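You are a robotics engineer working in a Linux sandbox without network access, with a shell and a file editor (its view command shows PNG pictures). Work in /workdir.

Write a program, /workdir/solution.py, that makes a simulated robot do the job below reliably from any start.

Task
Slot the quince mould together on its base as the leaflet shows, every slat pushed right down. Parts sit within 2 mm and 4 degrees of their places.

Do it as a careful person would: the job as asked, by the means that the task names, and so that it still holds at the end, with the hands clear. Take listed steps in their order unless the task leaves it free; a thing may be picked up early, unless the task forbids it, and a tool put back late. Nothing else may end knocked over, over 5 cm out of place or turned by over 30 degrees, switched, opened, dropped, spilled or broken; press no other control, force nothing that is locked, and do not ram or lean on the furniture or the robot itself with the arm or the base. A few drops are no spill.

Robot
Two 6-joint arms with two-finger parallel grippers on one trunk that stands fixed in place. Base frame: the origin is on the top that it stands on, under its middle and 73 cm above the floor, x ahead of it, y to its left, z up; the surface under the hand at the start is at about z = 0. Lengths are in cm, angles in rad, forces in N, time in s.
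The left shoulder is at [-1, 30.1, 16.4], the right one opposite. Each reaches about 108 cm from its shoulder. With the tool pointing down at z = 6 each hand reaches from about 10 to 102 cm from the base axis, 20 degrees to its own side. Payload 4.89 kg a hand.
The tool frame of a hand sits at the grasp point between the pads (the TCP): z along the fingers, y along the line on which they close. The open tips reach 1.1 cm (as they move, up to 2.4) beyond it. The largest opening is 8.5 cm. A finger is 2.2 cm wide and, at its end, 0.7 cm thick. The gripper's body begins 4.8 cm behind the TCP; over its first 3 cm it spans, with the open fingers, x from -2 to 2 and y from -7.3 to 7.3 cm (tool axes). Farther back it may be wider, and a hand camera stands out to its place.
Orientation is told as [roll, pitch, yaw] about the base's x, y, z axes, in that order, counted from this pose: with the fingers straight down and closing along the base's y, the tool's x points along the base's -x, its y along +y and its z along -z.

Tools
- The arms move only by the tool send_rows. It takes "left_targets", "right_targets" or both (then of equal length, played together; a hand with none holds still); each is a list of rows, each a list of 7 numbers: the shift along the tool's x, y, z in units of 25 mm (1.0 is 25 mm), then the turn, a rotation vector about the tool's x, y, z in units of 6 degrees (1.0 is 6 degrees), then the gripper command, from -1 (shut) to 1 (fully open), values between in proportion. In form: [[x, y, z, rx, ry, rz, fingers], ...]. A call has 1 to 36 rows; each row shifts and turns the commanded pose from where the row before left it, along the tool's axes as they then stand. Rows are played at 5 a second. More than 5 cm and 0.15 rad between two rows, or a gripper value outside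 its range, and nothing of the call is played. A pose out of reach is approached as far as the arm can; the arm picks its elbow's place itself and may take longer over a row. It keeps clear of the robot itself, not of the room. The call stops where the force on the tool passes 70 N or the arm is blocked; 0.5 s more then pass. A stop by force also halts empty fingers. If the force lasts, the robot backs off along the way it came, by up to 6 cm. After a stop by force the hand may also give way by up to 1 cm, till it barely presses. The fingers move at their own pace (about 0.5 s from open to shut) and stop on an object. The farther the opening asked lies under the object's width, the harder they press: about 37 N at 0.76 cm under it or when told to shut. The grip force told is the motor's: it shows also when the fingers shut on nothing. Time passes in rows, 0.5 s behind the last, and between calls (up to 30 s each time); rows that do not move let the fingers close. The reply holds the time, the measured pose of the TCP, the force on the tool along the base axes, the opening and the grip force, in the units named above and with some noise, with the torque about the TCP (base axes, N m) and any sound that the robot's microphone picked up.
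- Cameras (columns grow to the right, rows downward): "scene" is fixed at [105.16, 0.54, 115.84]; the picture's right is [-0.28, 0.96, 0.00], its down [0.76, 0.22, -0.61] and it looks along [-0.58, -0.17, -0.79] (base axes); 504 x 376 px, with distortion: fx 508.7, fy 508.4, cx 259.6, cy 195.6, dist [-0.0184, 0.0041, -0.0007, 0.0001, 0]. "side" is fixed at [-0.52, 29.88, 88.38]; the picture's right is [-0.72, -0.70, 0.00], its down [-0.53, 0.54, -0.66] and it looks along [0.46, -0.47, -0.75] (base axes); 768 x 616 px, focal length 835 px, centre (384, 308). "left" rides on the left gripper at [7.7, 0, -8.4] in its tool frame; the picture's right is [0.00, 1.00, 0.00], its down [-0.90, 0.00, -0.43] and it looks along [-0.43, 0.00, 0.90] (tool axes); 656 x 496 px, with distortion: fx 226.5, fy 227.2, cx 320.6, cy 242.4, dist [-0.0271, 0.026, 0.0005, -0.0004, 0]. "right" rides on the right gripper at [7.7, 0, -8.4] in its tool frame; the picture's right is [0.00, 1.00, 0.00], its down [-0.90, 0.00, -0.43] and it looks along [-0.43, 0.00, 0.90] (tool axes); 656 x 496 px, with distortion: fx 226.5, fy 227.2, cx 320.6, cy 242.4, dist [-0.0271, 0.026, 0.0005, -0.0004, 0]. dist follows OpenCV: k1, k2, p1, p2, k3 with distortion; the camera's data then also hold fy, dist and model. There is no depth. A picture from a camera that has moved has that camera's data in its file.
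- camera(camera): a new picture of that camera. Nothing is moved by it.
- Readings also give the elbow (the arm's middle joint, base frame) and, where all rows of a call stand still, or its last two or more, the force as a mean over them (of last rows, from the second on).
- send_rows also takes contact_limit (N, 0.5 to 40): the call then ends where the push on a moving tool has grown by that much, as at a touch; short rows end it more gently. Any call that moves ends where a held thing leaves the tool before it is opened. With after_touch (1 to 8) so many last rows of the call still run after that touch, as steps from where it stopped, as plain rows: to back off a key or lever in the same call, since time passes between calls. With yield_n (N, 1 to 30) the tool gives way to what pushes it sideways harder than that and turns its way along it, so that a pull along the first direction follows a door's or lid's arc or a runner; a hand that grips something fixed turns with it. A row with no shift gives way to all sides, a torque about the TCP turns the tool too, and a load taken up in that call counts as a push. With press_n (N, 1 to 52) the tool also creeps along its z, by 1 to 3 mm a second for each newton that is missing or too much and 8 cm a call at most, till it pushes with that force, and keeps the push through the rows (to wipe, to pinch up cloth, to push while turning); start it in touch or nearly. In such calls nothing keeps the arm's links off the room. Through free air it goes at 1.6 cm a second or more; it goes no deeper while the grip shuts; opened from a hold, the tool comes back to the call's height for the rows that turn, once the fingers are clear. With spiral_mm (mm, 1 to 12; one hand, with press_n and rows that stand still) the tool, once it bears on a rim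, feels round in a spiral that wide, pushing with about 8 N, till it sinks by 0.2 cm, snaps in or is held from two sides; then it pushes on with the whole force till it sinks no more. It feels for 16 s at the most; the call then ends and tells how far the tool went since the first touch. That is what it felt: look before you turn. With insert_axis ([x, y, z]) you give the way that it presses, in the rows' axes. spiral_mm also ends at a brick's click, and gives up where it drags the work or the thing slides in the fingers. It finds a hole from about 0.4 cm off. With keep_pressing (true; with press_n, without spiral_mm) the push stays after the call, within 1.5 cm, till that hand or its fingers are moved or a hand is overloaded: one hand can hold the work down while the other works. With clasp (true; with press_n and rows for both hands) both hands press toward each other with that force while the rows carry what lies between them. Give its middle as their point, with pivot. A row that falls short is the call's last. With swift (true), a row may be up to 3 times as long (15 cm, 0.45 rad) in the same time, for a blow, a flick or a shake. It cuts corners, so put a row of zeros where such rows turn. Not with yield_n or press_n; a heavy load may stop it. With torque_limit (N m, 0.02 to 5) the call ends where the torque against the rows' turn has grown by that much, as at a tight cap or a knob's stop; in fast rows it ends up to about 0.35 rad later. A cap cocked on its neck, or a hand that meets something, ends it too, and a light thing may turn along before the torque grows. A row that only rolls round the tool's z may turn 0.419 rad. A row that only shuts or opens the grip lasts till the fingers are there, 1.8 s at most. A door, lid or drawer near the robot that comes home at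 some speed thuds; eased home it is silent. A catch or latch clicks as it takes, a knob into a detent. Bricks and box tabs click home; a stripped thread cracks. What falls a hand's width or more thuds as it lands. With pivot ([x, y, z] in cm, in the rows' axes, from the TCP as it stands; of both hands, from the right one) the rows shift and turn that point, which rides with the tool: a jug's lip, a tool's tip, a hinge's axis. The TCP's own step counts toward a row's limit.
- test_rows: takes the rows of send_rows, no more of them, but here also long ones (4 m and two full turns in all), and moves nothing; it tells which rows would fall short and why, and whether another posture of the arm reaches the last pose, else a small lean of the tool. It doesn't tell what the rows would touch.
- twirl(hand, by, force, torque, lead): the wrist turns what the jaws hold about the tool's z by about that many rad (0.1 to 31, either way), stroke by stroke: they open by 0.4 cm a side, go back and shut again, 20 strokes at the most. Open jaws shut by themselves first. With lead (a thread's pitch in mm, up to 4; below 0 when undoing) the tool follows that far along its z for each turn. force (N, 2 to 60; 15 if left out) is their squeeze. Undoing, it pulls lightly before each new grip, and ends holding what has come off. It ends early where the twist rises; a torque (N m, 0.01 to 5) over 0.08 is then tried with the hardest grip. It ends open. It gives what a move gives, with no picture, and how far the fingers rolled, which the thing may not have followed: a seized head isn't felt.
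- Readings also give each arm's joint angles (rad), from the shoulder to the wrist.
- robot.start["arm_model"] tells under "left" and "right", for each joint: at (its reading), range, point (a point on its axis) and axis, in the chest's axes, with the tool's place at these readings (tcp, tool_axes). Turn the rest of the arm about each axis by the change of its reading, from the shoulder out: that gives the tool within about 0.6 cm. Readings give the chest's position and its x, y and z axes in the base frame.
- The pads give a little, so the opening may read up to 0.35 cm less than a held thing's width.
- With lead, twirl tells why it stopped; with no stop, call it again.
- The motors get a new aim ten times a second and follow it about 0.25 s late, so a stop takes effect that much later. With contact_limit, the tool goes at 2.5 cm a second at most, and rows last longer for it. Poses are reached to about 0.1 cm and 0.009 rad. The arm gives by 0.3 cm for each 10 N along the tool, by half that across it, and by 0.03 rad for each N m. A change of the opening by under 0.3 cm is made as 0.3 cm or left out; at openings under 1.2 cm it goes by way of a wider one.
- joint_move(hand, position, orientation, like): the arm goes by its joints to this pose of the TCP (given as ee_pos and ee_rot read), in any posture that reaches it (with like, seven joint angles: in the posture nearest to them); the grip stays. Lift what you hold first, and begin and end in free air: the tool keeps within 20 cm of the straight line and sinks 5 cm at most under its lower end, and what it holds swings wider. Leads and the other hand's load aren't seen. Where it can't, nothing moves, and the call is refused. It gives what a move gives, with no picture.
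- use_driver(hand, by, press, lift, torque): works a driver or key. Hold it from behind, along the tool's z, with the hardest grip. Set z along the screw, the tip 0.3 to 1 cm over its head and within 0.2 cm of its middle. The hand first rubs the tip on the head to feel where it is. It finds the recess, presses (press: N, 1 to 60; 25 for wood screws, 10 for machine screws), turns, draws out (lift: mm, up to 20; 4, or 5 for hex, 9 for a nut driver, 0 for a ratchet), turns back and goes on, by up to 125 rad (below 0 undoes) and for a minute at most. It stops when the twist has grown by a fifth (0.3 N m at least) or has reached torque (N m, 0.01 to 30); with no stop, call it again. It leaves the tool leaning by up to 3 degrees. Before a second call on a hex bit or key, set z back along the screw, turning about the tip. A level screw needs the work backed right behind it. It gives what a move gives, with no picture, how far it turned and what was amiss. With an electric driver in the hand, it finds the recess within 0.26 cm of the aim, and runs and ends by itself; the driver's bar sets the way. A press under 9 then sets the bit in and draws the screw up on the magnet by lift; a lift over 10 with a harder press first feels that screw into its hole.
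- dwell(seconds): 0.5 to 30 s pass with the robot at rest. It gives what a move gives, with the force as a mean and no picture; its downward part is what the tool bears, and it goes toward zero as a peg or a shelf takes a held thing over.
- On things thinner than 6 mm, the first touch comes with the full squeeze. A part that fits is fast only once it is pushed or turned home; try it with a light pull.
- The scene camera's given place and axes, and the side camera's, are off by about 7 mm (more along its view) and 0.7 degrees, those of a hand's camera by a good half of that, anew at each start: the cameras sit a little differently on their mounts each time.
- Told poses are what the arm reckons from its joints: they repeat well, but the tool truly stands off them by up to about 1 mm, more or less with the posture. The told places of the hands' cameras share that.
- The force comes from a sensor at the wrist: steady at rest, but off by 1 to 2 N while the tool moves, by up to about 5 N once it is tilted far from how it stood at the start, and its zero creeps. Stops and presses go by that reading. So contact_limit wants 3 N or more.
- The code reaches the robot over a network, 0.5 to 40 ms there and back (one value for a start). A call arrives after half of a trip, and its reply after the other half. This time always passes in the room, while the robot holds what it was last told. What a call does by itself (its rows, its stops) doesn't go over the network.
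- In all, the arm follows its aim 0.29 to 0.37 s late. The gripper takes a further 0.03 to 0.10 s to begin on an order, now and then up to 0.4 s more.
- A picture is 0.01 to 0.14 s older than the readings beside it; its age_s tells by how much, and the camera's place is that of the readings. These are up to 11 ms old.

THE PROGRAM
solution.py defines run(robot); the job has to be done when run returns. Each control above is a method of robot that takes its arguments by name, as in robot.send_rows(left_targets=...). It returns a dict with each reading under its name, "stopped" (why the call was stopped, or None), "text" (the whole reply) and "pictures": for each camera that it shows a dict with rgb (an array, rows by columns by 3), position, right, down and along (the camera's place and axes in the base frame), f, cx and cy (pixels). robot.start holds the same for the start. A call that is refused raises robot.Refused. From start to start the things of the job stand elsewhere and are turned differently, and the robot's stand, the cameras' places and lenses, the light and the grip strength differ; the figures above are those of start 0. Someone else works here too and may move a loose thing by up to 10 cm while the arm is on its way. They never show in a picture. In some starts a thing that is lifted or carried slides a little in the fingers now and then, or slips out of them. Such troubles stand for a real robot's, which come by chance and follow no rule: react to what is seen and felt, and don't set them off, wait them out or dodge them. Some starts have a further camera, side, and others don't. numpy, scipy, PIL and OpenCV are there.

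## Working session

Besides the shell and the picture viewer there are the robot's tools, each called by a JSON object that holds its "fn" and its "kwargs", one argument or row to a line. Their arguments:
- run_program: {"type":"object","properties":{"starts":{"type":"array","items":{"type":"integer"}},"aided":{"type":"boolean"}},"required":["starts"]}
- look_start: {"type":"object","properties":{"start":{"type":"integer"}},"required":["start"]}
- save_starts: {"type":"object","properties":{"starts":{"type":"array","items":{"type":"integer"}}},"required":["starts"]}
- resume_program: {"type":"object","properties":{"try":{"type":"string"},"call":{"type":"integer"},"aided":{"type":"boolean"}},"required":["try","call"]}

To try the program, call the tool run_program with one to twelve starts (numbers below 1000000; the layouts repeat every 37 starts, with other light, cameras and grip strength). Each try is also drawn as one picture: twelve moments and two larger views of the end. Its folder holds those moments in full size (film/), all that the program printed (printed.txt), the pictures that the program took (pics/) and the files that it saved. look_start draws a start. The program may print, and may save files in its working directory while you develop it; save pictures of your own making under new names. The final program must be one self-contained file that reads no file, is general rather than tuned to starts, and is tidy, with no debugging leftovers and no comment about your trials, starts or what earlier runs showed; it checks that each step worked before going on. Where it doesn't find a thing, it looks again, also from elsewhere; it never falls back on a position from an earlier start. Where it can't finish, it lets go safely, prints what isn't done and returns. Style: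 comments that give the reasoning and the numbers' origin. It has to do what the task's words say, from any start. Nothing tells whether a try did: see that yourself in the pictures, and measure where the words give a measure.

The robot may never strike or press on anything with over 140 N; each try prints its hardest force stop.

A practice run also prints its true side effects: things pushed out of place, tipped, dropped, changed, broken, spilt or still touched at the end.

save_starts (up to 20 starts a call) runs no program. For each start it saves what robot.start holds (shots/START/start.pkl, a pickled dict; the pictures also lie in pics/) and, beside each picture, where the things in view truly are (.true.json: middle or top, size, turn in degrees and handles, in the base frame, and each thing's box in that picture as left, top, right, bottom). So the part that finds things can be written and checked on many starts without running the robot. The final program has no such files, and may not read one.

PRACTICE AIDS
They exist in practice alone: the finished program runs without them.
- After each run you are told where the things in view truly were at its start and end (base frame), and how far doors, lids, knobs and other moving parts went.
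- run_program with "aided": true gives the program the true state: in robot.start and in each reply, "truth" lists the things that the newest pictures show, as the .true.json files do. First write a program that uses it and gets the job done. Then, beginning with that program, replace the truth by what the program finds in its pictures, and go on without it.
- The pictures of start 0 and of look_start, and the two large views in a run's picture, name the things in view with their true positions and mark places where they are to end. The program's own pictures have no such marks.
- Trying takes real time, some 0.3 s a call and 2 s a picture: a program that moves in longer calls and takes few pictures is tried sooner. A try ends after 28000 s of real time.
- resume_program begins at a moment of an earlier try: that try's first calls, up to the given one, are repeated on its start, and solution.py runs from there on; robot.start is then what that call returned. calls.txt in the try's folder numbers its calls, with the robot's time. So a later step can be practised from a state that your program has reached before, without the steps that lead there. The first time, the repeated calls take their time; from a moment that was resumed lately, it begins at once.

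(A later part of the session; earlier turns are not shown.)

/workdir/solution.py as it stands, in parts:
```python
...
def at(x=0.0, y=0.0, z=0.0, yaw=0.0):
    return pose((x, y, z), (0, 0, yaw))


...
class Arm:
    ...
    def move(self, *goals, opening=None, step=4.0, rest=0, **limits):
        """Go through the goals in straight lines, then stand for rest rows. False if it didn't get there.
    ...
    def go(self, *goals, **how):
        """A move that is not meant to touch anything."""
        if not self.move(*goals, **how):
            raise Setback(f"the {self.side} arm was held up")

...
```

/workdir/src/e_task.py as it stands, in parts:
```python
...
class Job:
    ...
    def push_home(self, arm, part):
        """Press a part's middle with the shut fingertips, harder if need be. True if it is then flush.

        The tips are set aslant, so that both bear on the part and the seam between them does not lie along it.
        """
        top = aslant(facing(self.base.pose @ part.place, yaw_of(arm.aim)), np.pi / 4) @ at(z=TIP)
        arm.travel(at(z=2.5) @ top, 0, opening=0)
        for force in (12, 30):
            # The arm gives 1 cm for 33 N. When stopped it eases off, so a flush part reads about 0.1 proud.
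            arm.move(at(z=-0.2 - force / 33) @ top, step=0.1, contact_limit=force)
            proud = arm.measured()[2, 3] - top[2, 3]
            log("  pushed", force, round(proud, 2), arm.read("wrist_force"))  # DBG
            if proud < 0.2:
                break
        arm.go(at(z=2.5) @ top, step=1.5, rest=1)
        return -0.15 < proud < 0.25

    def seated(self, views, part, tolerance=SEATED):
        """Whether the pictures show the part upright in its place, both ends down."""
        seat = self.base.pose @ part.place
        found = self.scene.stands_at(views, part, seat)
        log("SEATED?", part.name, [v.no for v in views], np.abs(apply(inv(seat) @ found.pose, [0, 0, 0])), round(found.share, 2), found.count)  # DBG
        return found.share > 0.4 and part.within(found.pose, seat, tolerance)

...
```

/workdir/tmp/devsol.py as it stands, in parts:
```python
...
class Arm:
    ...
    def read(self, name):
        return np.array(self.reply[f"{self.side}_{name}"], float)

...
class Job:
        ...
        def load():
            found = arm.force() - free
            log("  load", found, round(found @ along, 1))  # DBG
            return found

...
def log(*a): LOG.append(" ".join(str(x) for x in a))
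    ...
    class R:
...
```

{"fn": "save_starts", "kwargs": {
  "starts": [76,119,57,50]
}}

```text
shots/76: start.pkl, pics/000_scene.true.json, pics/000_right.true.json, pics/000_left.true.json, pics/000_side.true.json
shots/119: start.pkl, pics/000_scene.true.json, pics/000_right.true.json, pics/000_left.true.json, pics/000_side.true.json
shots/57: start.pkl, pics/000_scene.true.json, pics/000_right.true.json, pics/000_left.true.json, pics/000_side.true.json
shots/50: start.pkl, pics/000_scene.true.json, pics/000_right.true.json, pics/000_left.true.json, pics/000_side.true.json
```

```bash
cd /workdir; python3 - <<'E'
import pickle,numpy as np,glob,os
from scipy.spatial.transform import Rotation as R
np.set_printoptions(precision=3,suppress=True)
for d in sorted(glob.glob('shots/*'),key=lambda s:int(s.split('/')[1])):
    n=int(d.split('/')[1])
    if n not in (0,1,2,3,50,57,76,119): continue
    s=pickle.load(open(d+'/start.pkl','rb'))
    out=[]
    for side in('left','right'):
        p=s['pictures'][side]; Rm=R.from_euler('xyz',s[side+'_ee_rot']).as_matrix()
        out.append(Rm.T@(np.array(p['position'])-s[side+'_ee_pos']))
    print(n,*out,s['chest position'],s['right_ee_pos'],s['right_grip_width'])
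E
grep -n "T [0-9]" runs/054_start119/log.txt | head -2
```

```text
0 [-7.66   0.003  8.46 ] [-7.78  -0.046  8.54 ] [-0.01, 0.0, 16.4] [53.18, -52.31, 27.43] 8.51
1 [-7.68 -0.03  8.45] [-7.753  0.058  8.511] [0.01, -0.01, 16.41] [49.97, -57.68, 26.67] 8.5
2 [-7.697 -0.015  8.455] [-7.673  0.096  8.516] [-0.01, 0.0, 16.4] [49.22, -37.86, 27.96] 8.53
3 [-7.69  -0.005  8.45 ] [-7.63 -0.09  8.51] [0.01, 0.0, 16.39] [39.82, -45.82, 32.73] 8.53
50 [-7.677  0.019  8.475] [-7.656 -0.129  8.52 ] [0.02, -0.01, 16.4] [42.6, -52.5, 25.02] 8.5
57 [-7.67  0.02  8.42] [-7.724 -0.072  8.469] [0.02, 0.0, 16.4] [50.78, -60.56, 35.1] 8.51
76 [-7.72  -0.012  8.44 ] [-7.483 -0.02   8.375] [-0.0, 0.01, 16.39] [57.27, -55.54, 34.95] 8.53
119 [-7.69  -0.043  8.48 ] [-7.51   0.117  8.31 ] [-0.0, -0.01, 16.4] [28.94, -76.13, 29.95] 8.52
```

```bash
cd /workdir; python3 - <<'E'
p='src/e_task.py'
s=open(p).read()
a='''            log("  pushed", force, round(proud, 2), arm.read("wrist_force"))  # DBG'''
b='''            log("  pushed", force, round(proud, 2), "raw", round(arm.read("ee_pos")[2] - top[2, 3], 2), arm.side, arm.read("wrist_force"))  # DBG'''
assert s.count(a)==1
open(p,'w').write(s.replace(a,b))
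E
python3 build.py
```

```text
(no output)
```

{"fn": "run_program", "kwargs": {
  "starts": [50,57,76,119,19,49,109,11]
}}

```text
start 50: the program ran to its end; ended at 523 s after 347 calls; force stops 0; side effects: none; picture: runs/056_start50/film.png
truly, at the start (base frame, cm): mould base middle [32.8, -7.8, 1.3], turned -88.0 degrees; side rail middle [32.6, 21.2, 3.4], turned 0.0 degrees; middle rail middle [32.6, 16.4, 3.4], turned 0.0 degrees; side rail middle [32.6, 11.6, 3.4], turned 0.0 degrees; end slat middle [33.8, -29.6, 3.1], turned -7.0 degrees; thin slat middle [33.3, -34.4, 3.1], turned -7.0 degrees; thin slat middle [32.7, -39.1, 3.1], turned -7.0 degrees; end slat middle [32.1, -43.9, 3.1], turned -7.0 degrees; mould leaflet middle [55.5, -10.0, 13.3], turned -90.0 degrees; slat holder middle [33.0, -36.8, 0.9], turned -97.0 degrees; rail holder middle [32.6, 16.4, 0.9], turned -90.0 degrees
truly, at the end (base frame, cm): mould base middle [32.8, -7.7, 1.3], turned -88.0 degrees; side rail middle [38.4, -7.5, 4.5], turned -88.0 degrees; middle rail middle [32.8, -7.7, 4.5], turned -88.0 degrees; side rail middle [27.2, -7.9, 4.5], turned -88.0 degrees; end slat middle [32.4, 1.6, 4.9], turned 2.0 degrees; thin slat middle [32.6, -4.6, 4.9], turned 2.0 degrees; thin slat middle [32.9, -10.8, 4.9], turned 2.0 degrees; end slat middle [33.1, -17.0, 4.9], turned 2.0 degrees; mould leaflet middle [55.5, -10.0, 13.3], turned -90.0 degrees; slat holder middle [33.0, -36.8, 0.9], turned -97.0 degrees

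start 57: the program ran to its end; ended at 346 s after 230 calls; force stops 0; side effects: none; picture: runs/056_start57/film.png
truly, at the start (base frame, cm): mould base middle [32.7, -9.7, 1.3], turned -76.0 degrees; side rail middle [30.8, 20.9, 3.4], turned 8.0 degrees; middle rail middle [31.4, 16.2, 3.4], turned 8.0 degrees; side rail middle [32.1, 11.4, 3.4], turned 8.0 degrees; end slat middle [32.9, -30.0, 3.1], turned 0.0 degrees; thin slat middle [32.9, -34.8, 3.1], turned 0.0 degrees; thin slat middle [32.9, -39.6, 3.1], turned 0.0 degrees; end slat middle [32.9, -44.4, 3.1], turned 0.0 degrees; mould leaflet middle [56.3, -5.3, 13.3], turned -89.0 degrees; rail holder middle [31.4, 16.2, 0.9], turned -82.0 degrees
truly, at the end (base frame, cm): mould base middle [32.7, -9.7, 1.3], turned -76.0 degrees; side rail middle [38.1, -8.3, 4.5], turned -76.0 degrees; middle rail middle [32.7, -9.6, 4.5], turned -76.0 degrees; side rail middle [27.2, -11.0, 4.5], turned -76.0 degrees; end slat middle [30.5, -0.6, 4.9], turned 14.0 degrees; thin slat middle [32.0, -6.6, 4.9], turned 14.0 degrees; thin slat middle [33.5, -12.7, 4.9], turned 14.0 degrees; end slat middle [34.9, -18.7, 4.9], turned 14.0 degrees; mould leaflet middle [56.3, -5.3, 13.3], turned -89.0 degrees; slat holder middle [32.9, -37.3, 0.9], turned -90.0 degrees
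truly, parts that move: pink pastry box right side turns from 90 (shut) to 0 (open) degrees: 0 at the start, 0 to 0 on the way, 0 at the end; pink pastry box front wall turns from 90 (shut) to 0 (open) degrees: -0 at the start, -0 to -0 on the way, -0 at the end; pink pastry box wall top turns from 90 (shut) to 0 (open) degrees: -0 at the start, -0 to -0 on the way, -0 at the end; pink pastry box left front ear turns from 90 (shut) to 0 (open) degrees: -0 at the start, -0 to -0 on the way, -0 at the end; pink pastry box inner wall turns from 90 (shut) to 0 (open) degrees: 0 at the start, 0 to 0 on the way, 0 at the end

start 76: the program ran to its end; ended at 334 s after 225 calls; force stops 0; side effects: none; picture: runs/056_start76/film.png
truly, at the start (base frame, cm): mould base middle [34.3, -6.3, 1.3], turned -89.0 degrees; side rail middle [32.6, 21.2, 3.4], turned 0.0 degrees; middle rail middle [32.6, 16.4, 3.4], turned 0.0 degrees; side rail middle [32.6, 11.6, 3.4], turned 0.0 degrees; end slat middle [33.4, -27.7, 3.1], turned -10.0 degrees; thin slat middle [32.6, -32.4, 3.1], turned -10.0 degrees; thin slat middle [31.8, -37.2, 3.1], turned -10.0 degrees; end slat middle [31.0, -41.9, 3.1], turned -10.0 degrees; mould leaflet middle [55.7, -9.3, 13.3], turned -90.0 degrees; rail holder middle [32.6, 16.4, 0.9], turned -90.0 degrees
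truly, at the end (base frame, cm): mould base middle [34.3, -6.3, 1.3], turned -89.0 degrees; side rail middle [39.9, -6.2, 4.5], turned -89.0 degrees; middle rail middle [34.3, -6.2, 4.5], turned -89.0 degrees; side rail middle [28.7, -6.3, 4.5], turned -89.0 degrees; end slat middle [34.1, 3.1, 4.9], turned 1.0 degrees; thin slat middle [34.3, -3.2, 4.9], turned 1.0 degrees; thin slat middle [34.3, -9.3, 4.9], turned 1.0 degrees; end slat middle [34.4, -15.5, 4.9], turned 1.0 degrees; mould leaflet middle [55.7, -9.3, 13.3], turned -90.0 degrees; slat holder middle [32.2, -34.8, 0.9], turned -100.0 degrees

start 119: the program ran to its end; ended at 395 s after 243 calls; force stops 0; side effects: none; picture: runs/056_start119/film.png
truly, at the start (base frame, cm): mould base middle [24.2, -9.1, 1.3], turned -127.0 degrees; side rail middle [27.3, 21.1, 3.4], turned 1.0 degrees; middle rail middle [27.3, 16.3, 3.4], turned 1.0 degrees; side rail middle [27.4, 11.5, 3.4], turned 1.0 degrees; end slat middle [27.6, -29.1, 3.1], turned -2.0 degrees; thin slat middle [27.5, -33.9, 3.1], turned -2.0 degrees; thin slat middle [27.3, -38.7, 3.1], turned -2.0 degrees; end slat middle [27.2, -43.5, 3.1], turned -2.0 degrees; mould leaflet middle [51.4, -9.9, 13.3], turned -91.0 degrees; rail holder middle [27.3, 16.3, 0.9], turned -89.0 degrees
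truly, at the end (base frame, cm): mould base middle [24.2, -9.2, 1.3], turned -127.0 degrees; side rail middle [19.7, -5.8, 4.5], turned 53.0 degrees; middle rail middle [24.2, -9.2, 4.5], turned 53.0 degrees; side rail middle [28.6, -12.6, 4.5], turned 53.0 degrees; end slat middle [18.5, -16.6, 4.9], turned -38.0 degrees; thin slat middle [22.2, -11.7, 4.9], turned -37.0 degrees; thin slat middle [26.0, -6.8, 4.9], turned -37.0 degrees; end slat middle [29.8, -1.8, 4.9], turned -37.0 degrees; mould leaflet middle [51.4, -9.9, 13.3], turned -91.0 degrees; slat holder middle [27.4, -36.3, 0.9], turned -92.0 degrees

start 19: the program ran to its end; ended at 330 s after 215 calls; force stops 0; side effects: none; picture: runs/056_start19/film.png
truly, at the start (base frame, cm): mould base middle [33.9, -9.1, 1.3], turned -95.0 degrees; side rail middle [37.6, 21.2, 3.4], turned 0.0 degrees; middle rail middle [37.6, 16.4, 3.4], turned 0.0 degrees; side rail middle [37.6, 11.6, 3.4], turned 0.0 degrees; end slat middle [40.1, -28.6, 3.1], turned -12.0 degrees; thin slat middle [39.1, -33.3, 3.1], turned -12.0 degrees; thin slat middle [38.0, -38.0, 3.1], turned -12.0 degrees; end slat middle [37.0, -42.7, 3.1], turned -12.0 degrees; slat holder middle [38.5, -35.6, 0.9], turned -102.0 degrees; rail holder middle [37.6, 16.4, 0.9], turned -90.0 degrees; mould leaflet middle [61.2, -19.5, 13.3], turned -91.0 degrees
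truly, at the end (base frame, cm): mould base middle [33.9, -9.2, 1.3], turned -95.0 degrees; side rail middle [28.3, -8.8, 4.5], turned 85.0 degrees; middle rail middle [33.9, -9.3, 4.5], turned 85.0 degrees; side rail middle [39.5, -9.8, 4.5], turned 85.0 degrees; end slat middle [33.1, -18.6, 4.9], turned -5.0 degrees; thin slat middle [33.6, -12.4, 4.9], turned -5.0 degrees; thin slat middle [34.2, -6.2, 4.9], turned -5.0 degrees; end slat middle [34.7, 0.0, 4.9], turned -5.0 degrees; mould leaflet middle [61.2, -19.5, 13.3], turned -91.0 degrees; slat holder middle [38.6, -35.5, 0.9], turned -102.0 degrees; rail holder middle [37.6, 16.4, 0.9], turned -90.0 degrees

start 49: the program ran to its end; ended at 322 s after 223 calls; force stops 0; side effects: none; picture: runs/056_start49/film.png
truly, at the start (base frame, cm): mould base middle [34.9, -8.6, 1.3], turned 53.0 degrees; side rail middle [37.6, 21.2, 3.4], turned 0.0 degrees; middle rail middle [37.6, 16.4, 3.4], turned 0.0 degrees; side rail middle [37.6, 11.6, 3.4], turned 0.0 degrees; end slat middle [38.6, -28.6, 3.1], turned -2.0 degrees; thin slat middle [38.4, -33.4, 3.1], turned -2.0 degrees; thin slat middle [38.2, -38.2, 3.1], turned -2.0 degrees; end slat middle [38.0, -43.0, 3.1], turned -2.0 degrees; mould leaflet middle [60.5, -10.0, 13.3], turned -90.0 degrees; slat holder middle [38.3, -35.8, 0.9], turned -92.0 degrees; rail holder middle [37.6, 16.4, 0.9], turned -90.0 degrees
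truly, at the end (base frame, cm): mould base middle [34.9, -8.6, 1.3], turned 53.0 degrees; side rail middle [30.4, -5.3, 4.5], turned 53.0 degrees; middle rail middle [34.8, -8.7, 4.5], turned 53.0 degrees; side rail middle [39.4, -12.0, 4.5], turned 53.0 degrees; end slat middle [29.3, -16.2, 4.9], turned -37.0 degrees; thin slat middle [33.0, -11.1, 4.9], turned -37.0 degrees; thin slat middle [36.7, -6.2, 4.9], turned -37.0 degrees; end slat middle [40.4, -1.2, 4.9], turned -37.0 degrees; mould leaflet middle [60.5, -10.0, 13.3], turned -90.0 degrees; slat holder middle [38.3, -35.8, 0.9], turned -92.0 degrees; rail holder middle [37.6, 16.4, 0.9], turned -90.0 degrees

start 109: the program ran to its end; ended at 587 s after 349 calls; force stops 0; side effects: none; picture: runs/056_start109/film.png
truly, at the start (base frame, cm): mould base middle [29.5, -11.4, 1.3], turned -85.0 degrees; side rail middle [26.1, 20.3, 3.4], turned 6.0 degrees; middle rail middle [26.6, 15.6, 3.4], turned 6.0 degrees; side rail middle [27.2, 10.8, 3.4], turned 6.0 degrees; end slat middle [29.0, -29.8, 3.1], turned 0.0 degrees; thin slat middle [29.0, -34.6, 3.1], turned 0.0 degrees; thin slat middle [29.0, -39.4, 3.1], turned 0.0 degrees; end slat middle [29.0, -44.2, 3.1], turned 0.0 degrees; mould leaflet middle [50.5, -10.0, 13.3], turned -90.0 degrees; slat holder middle [29.0, -37.0, 0.9], turned -90.0 degrees
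truly, at the end (base frame, cm): mould base middle [29.5, -11.4, 1.3], turned -85.0 degrees; side rail middle [35.1, -10.9, 4.5], turned -85.0 degrees; middle rail middle [29.6, -11.3, 4.5], turned -85.0 degrees; side rail middle [23.9, -11.8, 4.5], turned -85.0 degrees; end slat middle [28.8, -2.1, 4.9], turned 5.0 degrees; thin slat middle [29.3, -8.2, 4.9], turned 5.0 degrees; thin slat middle [29.8, -14.5, 4.9], turned 4.0 degrees; end slat middle [30.3, -20.6, 4.9], turned 5.0 degrees; mould leaflet middle [50.5, -10.0, 13.3], turned -90.0 degrees; slat holder middle [29.0, -37.0, 0.9], turned -90.0 degrees

start 11: the program ran to its end; ended at 321 s after 217 calls; force stops 0; side effects: none; picture: runs/056_start11/film.png
truly, at the start (base frame, cm): mould base middle [31.3, -8.4, 1.3], turned 103.0 degrees; side rail middle [32.6, 21.2, 3.4], turned 0.0 degrees; middle rail middle [32.6, 16.4, 3.4], turned 0.0 degrees; side rail middle [32.6, 11.6, 3.4], turned 0.0 degrees; end slat middle [32.2, -29.6, 3.1], turned -15.0 degrees; thin slat middle [31.0, -34.3, 3.1], turned -15.0 degrees; thin slat middle [29.8, -38.9, 3.1], turned -15.0 degrees; end slat middle [28.6, -43.6, 3.1], turned -15.0 degrees; mould leaflet middle [55.8, -15.4, 13.3], turned -90.0 degrees; slat holder middle [30.4, -36.6, 0.9], turned -105.0 degrees; rail holder middle [32.6, 16.4, 0.9], turned -90.0 degrees
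truly, at the end (base frame, cm): mould base middle [31.3, -8.3, 1.3], turned 103.0 degrees; side rail middle [36.8, -7.1, 4.5], turned -77.0 degrees; middle rail middle [31.3, -8.3, 4.5], turned -77.0 degrees; side rail middle [25.8, -9.5, 4.5], turned -77.0 degrees; end slat middle [29.2, 0.8, 4.9], turned 13.0 degrees; thin slat middle [30.6, -5.3, 4.9], turned 13.0 degrees; thin slat middle [32.0, -11.3, 4.9], turned 12.0 degrees; end slat middle [33.3, -17.4, 4.9], turned 13.0 degrees; mould leaflet middle [55.8, -15.4, 13.3], turned -90.0 degrees; slat holder middle [30.4, -36.7, 0.9], turned -105.0 degrees
```

```bash
cd /workdir; cp tmp/final_v8.py solution.py; for d in runs/055_*; do echo "$d $(grep pushed $d/log.txt | awk '{printf "%s/%s/%s(%s) ", $2,$3,$5,substr($6,1,1)}') $(grep -c SETBACK $d/log.txt)"; done; grep -h SETBACK runs/055_*/log.txt
```

```text
runs/055_*  
grep: runs/055_*/log.txt: No such file or directory
grep: runs/055_*/log.txt: No such file or directory
grep: runs/055_*/log.txt: No such file or directory
```

```bash
cd /workdir; md5sum solution.py; for d in runs/056_*; do echo "$d $(grep pushed $d/log.txt | awk '{printf "%s/%s/%s(%s) ", $2,$3,$5,substr($6,1,1)}') $(grep -c SETBACK $d/log.txt)"; done; grep "SETBACK\|NOTE\|STOP" runs/056_*/log.txt | cut -c1-220
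```

```text
bded17e44b3c9257f04f71b999b7008a  solution.py
runs/056_start109 12/0.08/-0.04(r) 12/0.05/-0.04(r) 12/0.06/-0.05(r) 12/0.08/-0.05(r)  3
runs/056_start11 12/0.15/0.02(r) 12/0.14/0.01(r) 12/0.19/0.04(r) 12/0.14/0.02(r)  0
runs/056_start119 12/-0.15/-0.04(r) 12/-0.13/-0.02(r) 12/-0.13/-0.03(r) 12/-0.15/-0.03(r)  2
runs/056_start19 12/0.13/0.02(r) 12/0.15/0.04(r) 12/0.12/0.0(r) 12/0.16/0.04(r)  0
runs/056_start49 12/0.05/-0.07(r) 12/0.01/-0.12(r) 12/0.05/-0.05(r) 12/0.03/-0.1(r)  0
runs/056_start50 12/0.18/0.07(r) 12/0.21/0.09(r) 30/0.21/0.09(r) 12/0.21/0.11(r) 30/0.21/0.11(r) 12/0.17/0.06(r)  3
runs/056_start57 12/0.02/-0.09(r) 12/0.04/-0.06(r) 12/0.02/-0.07(r) 12/0.04/-0.07(r)  0
runs/056_start76 12/-0.05/-0.02(r) 12/-0.05/-0.01(r) 12/-0.03/0.0(r) 12/-0.04/0.0(r)  0
runs/056_start109/log.txt:STOP 138.7 stopped in row 5 (left hand): the held thing left the tool; the commanded pose is now the measured one
runs/056_start109/log.txt:SETBACK Setback('the second side rail slipped out of the fingers')
runs/056_start109/log.txt:NOTE 201.6 the left upper arm leant on something, up to 4 N 
runs/056_start109/log.txt:SETBACK Setback('the right arm was held up')
runs/056_start109/log.txt:SETBACK Setback('the fingers missed the second side rail')
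runs/056_start119/log.txt:SETBACK Setback('the first thin slat is not in its place')
runs/056_start119/log.txt:SETBACK Setback('the second end slat is not in its place')
runs/056_start50/log.txt:SETBACK Setback("the middle rail met the groove's rim with its far end")
runs/056_start50/log.txt:STOP 252.3 stopped in row 5 (right hand): the held thing left the tool; the commanded pose is now the measured one
runs/056_start50/log.txt:SETBACK Setback('the second thin slat slipped out of the fingers')
runs/056_start50/log.txt:SETBACK Setback('the second thin slat did not enter the notches')
```

```bash
cd /workdir; grep -v "^ spot\|^ err\|^ grasp\|  load" runs/056_start109/log.txt | sed -n '/138.7/,$p' | head -50 | cut -c1-200; sed -n 118,175p runs/056_start109/calls.txt | tr '\n' ';'; ls runs/056_start109/pics | grep png | sed 's/.png//' | tr '\n' ' '
```

```text
STOP 138.7 stopped in row 5 (left hand): the held thing left the tool; the commanded pose is now the measured one
SETBACK Setback('the second side rail slipped out of the fingers')
leaflet 41.42966623755984 -27.198118685244758 9.431881314755053
FOUND second side rail [31, 32, 33, 34, 35, 36] (23.24 27.19 0.50 | 90.0 0.0 5.4) 0.19
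PICK left roll -1 (6.20 1.61 -2.60 | -90.0 0.0 0.0) at (29.41 27.78 2.11 | 0.0 0.0 5.4) 5.9 1.25
NOTE 201.6 the left upper arm leant on something, up to 4 N 
MEET left (34.20 1.14 26.14 | -45.0 0.0 0.0) taker roll 0 (0.00 0.00 -0.66 | 0.0 0.0 0.0) (28.00 -1.37 26.37 | 45.0 0.0 0.0)
SETBACK Setback('the right arm was held up')
MEET left (34.20 1.14 26.14 | -45.0 0.0 0.0) taker roll 0 (0.00 0.00 -0.66 | 0.0 0.0 0.0) (28.00 -1.37 26.37 | 45.0 0.0 0.0)
  missed 0.0 1.0
SETBACK Setback('the fingers missed the second side rail')
leaflet 41.48089705815556 -7.2693470751569045 9.230652924843099
FOUND second side rail [43, 44, 45, 46, 47, 48] (29.88 36.04 0.50 | -90.0 0.0 -179.8) 0.237
PICK left roll -1 (7.30 1.76 -2.60 | -90.0 0.0 0.0) at (37.18 36.06 2.26 | 0.0 0.0 0.2) 7.0 0.74
MEET left (35.30 1.24 26.24 | -45.0 0.0 0.0) taker roll 0 (0.00 0.00 -0.66 | 0.0 0.0 0.0) (28.00 -1.37 26.37 | 45.0 0.0 0.0)
SEATED? middle rail [52, 53, 54, 55, 56, 57] [0.003 0.026 0.055] 0.73 748
SEATED? first side rail [52, 53, 54, 55, 56, 57] [0.01  0.045 0.025] 0.8 1003
FEEL second side rail 59 was (-0.02 -0.03 0.56 | 0.0 -0.2 -0.3) level (-0.02 -0.03 0.08 | 0.1 -0.1 -0.3) [-0.7  0.4  1.3]
  felt (-0.08 -0.01 0.09 | 0.1 -0.1 -0.2) 0.68 [(-0.08, 0.68), (-0.66, 0.53), (0.19, 0.43), (-0.23, 0.53)]
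  down 0.01
SEATED? second side rail [64] [0.008 0.053 0.006] 0.74 187
 part 66 (0.06 -0.03 0.16 | 0.0 0.3 0.1) 0.66 64
  down -0.04
  pushed 12 0.08 raw -0.04 right [-0.4 -0.5  3.3]
 part 72 (0.00 -0.01 -0.04 | -0.0 0.1 -0.1) 0.78 75
  down -0.03
  pushed 12 0.05 raw -0.04 right [0.1 0.2 1. ]
 part 78 (0.04 0.01 0.10 | -0.0 -0.2 0.0) 0.9 89
  down -0.05
  pushed 12 0.06 raw -0.05 right [ 0.  -0.2  1.7]
 part 85 (0.05 -0.01 0.06 | -0.0 0.2 -0.0) 0.82 80
  down -0.01
  pushed 12 0.08 raw -0.05 right [-0.4  0.4  2.3]
SEATED? middle rail [91, 92, 93, 94, 95, 96] [0.016 0.008 0.042] 0.62 670
SEATED? first side rail [91, 92, 93, 94, 95, 96] [0.018 0.014 0.021] 0.61 714
SEATED? second side rail [91, 92, 93, 94, 95, 96] [0.002 0.087 0.049] 0.71 838
SEATED? first thin slat [91, 92, 93, 94, 95, 96] [0.011 0.038 0.045] 0.76 504
SEATED? second thin slat [91, 92, 93, 94, 95, 96] [0.008 0.013 0.057] 0.73 487
SEATED? first end slat [91, 92, 93, 94, 95, 96] [0.039 0.018 0.013] 0.84 601
SEATED? second end slat [91, 92, 93, 94, 95, 96] [0.006 0.003 0.068] 0.77 514
118 154.0 s test_rows;119 157.5 s send_rows;120 157.5 s camera;121 187.1 s test_rows;122 188.7 s send_rows;123 188.8 s camera;124 193.8 s send_rows;125 195.3 s send_rows;126 197.5 s send_rows;127 201.6 s send_rows;128 201.7 s test_rows;129 204.1 s send_rows;130 204.1 s test_rows;131 207.6 s send_rows;132 207.6 s camera;133 208.4 s send_rows;134 208.4 s camera;135 214.1 s send_rows;136 215.9 s send_rows;137 217.8 s send_rows;138 221.0 s send_rows;139 222.7 s send_rows;140 222.8 s test_rows;141 224.2 s send_rows;142 224.2 s test_rows;143 227.7 s send_rows;144 227.7 s camera;145 228.6 s send_rows;146 228.6 s camera;147 235.2 s send_rows;148 236.9 s send_rows;149 238.3 s send_rows;150 240.2 s send_rows;151 242.0 s send_rows;152 245.4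 s send_rows;153 245.5 s test_rows;154 248.8 s send_rows;155 248.8 s camera;156 256.6 s send_rows;157 260.4 s send_rows;158 261.9 s send_rows;159 263.7 s send_rows;160 267.4 s send_rows;161 267.4 s test_rows;162 271.0 s send_rows;163 271.0 s camera;164 271.1 s test_rows;165 275.5 s send_rows;166 275.5 s camera;167 275.6 s test_rows;168 279.0 s send_rows;169 279.0 s camera;170 279.0 s test_rows;171 283.1 s send_rows;172 283.1 s camera;173 283.1 s test_rows;174 286.4 s send_rows;175 286.4 s camera;000_left 000_right 000_scene 000_side 006_right 009_right 011_right 014_right 016_right 020_right 025_left 027_left 030_left 032_left 035_left 038_left 042_left 046_left 048_left 053_left 055_left 057_left 071_left 074_left 078_left 081_left 086_left 090_left 092_left 094_left 097_left 110_left 113_left 117_left 119_left 127_left 130_left 133_left 137_left 140_left 143_left 147_left 157_left 160_right 171_left 173_right 184_left 193_left 196_left 200_left 203_left 206_left 209_left 213_left 223_left 225_right 235_left 238_left 241_left 245_left 248_left 251_left 255_right 259_right 261_right 263_right 265_right 267_right 279_right 282_right 285_right 287_right 291_right 293_right 298_right 304_right 307_right 309_right 314_right 316_right 320_right 326_right 330_right 332_right 336_right 338_right 340_right 344_right 351_right 354_right 356_right 360_right 362_right 364_right 368_right 375_right 378_right 381_right 384_right 387_right 390_right 
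```

View /workdir/runs/056_start109/film.png

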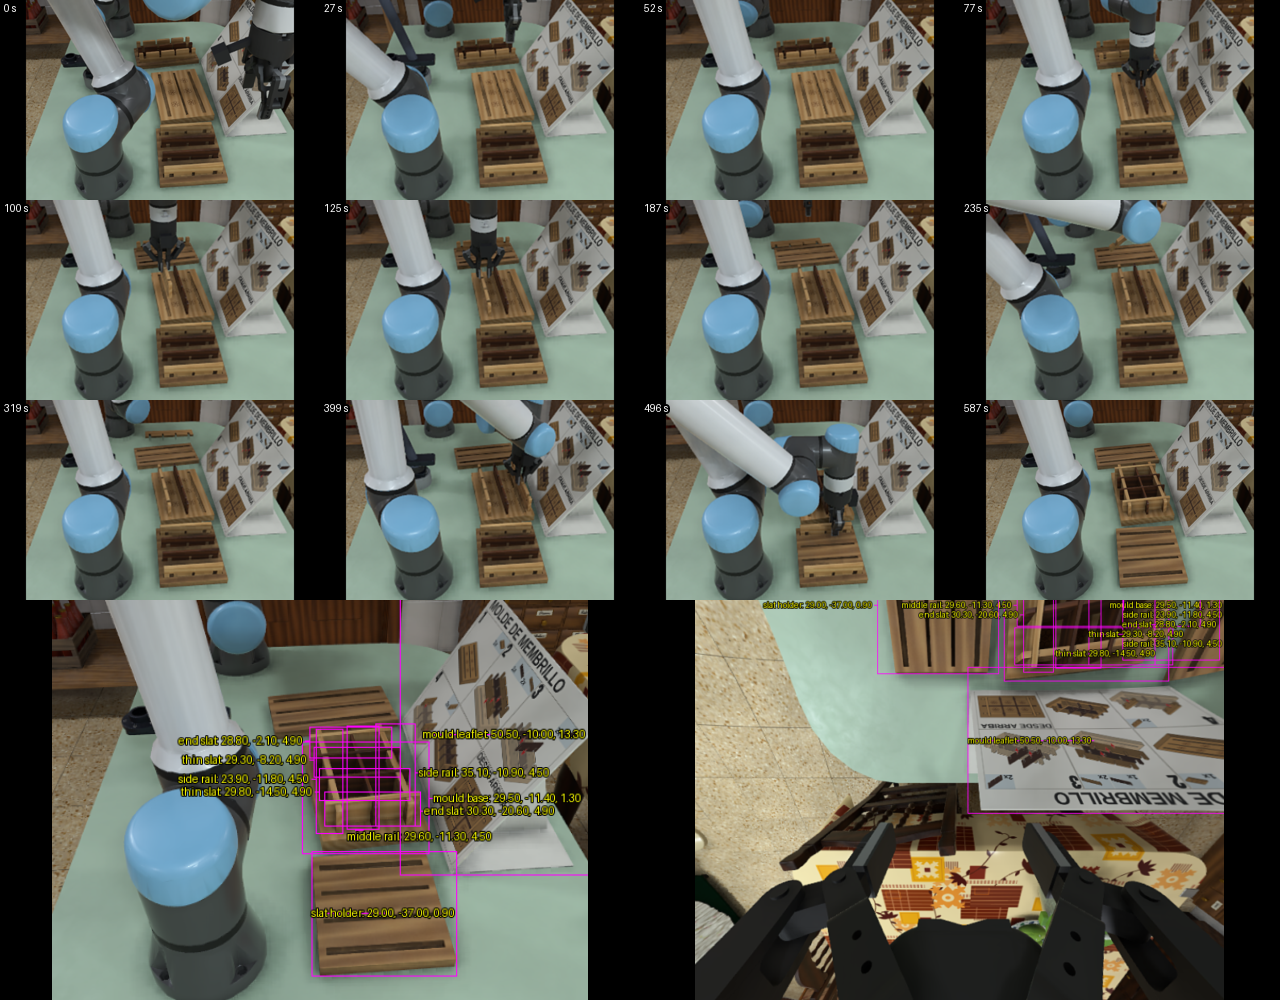

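```bash
cd /workdir; python3 - <<'E'
p='src/e_task.py'
s=open(p).read()
a=s[s.index('            # The arm gives 1 cm for 33 N. When stopped it eases off'):s.index('    def seated(self')]
b='''            # The arm gives 1 cm for 33 N, and eases off when stopped. It then tells its height to about 1 mm,
            # which is better than the camera's told place does.
            arm.move(at(z=-0.2 - force / 33) @ top, step=0.1, contact_limit=force)
            proud = arm.read("ee_pos")[2] - top[2, 3]
            log("  pushed", force, round(proud, 2), arm.side, arm.read("wrist_force"))  # DBG
            if proud < 0.15:
                break
        arm.go(at(z=2.5) @ top, step=1.5, rest=1)
        return abs(proud) < 0.2

'''
open(p,'w').write(s.replace(a,b))
E
python3 build.py final; cp solution.py tmp/final_v9.py; diff tmp/final_v8.py solution.py; awk 'length>120' solution.py | wc -l; md5sum solution.py
```

```text
1509c1509,1510
<             # The arm gives 1 cm for 33 N. When stopped it eases off, so a flush part reads about 0.1 proud.
---
>             # The arm gives 1 cm for 33 N, and eases off when stopped. It then tells its height to about 1 mm,
>             # which is better than the camera's told place does.
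1511,1512c1512,1513
<             proud = arm.measured()[2, 3] - top[2, 3]
<             if proud < 0.2:
---
>             proud = arm.read("ee_pos")[2] - top[2, 3]
>             if proud < 0.15:
1515c1516
<         return -0.15 < proud < 0.25
---
>         return abs(proud) < 0.2
0
547b83c620a3e56c9fde4dd39ea816dd  solution.py
```

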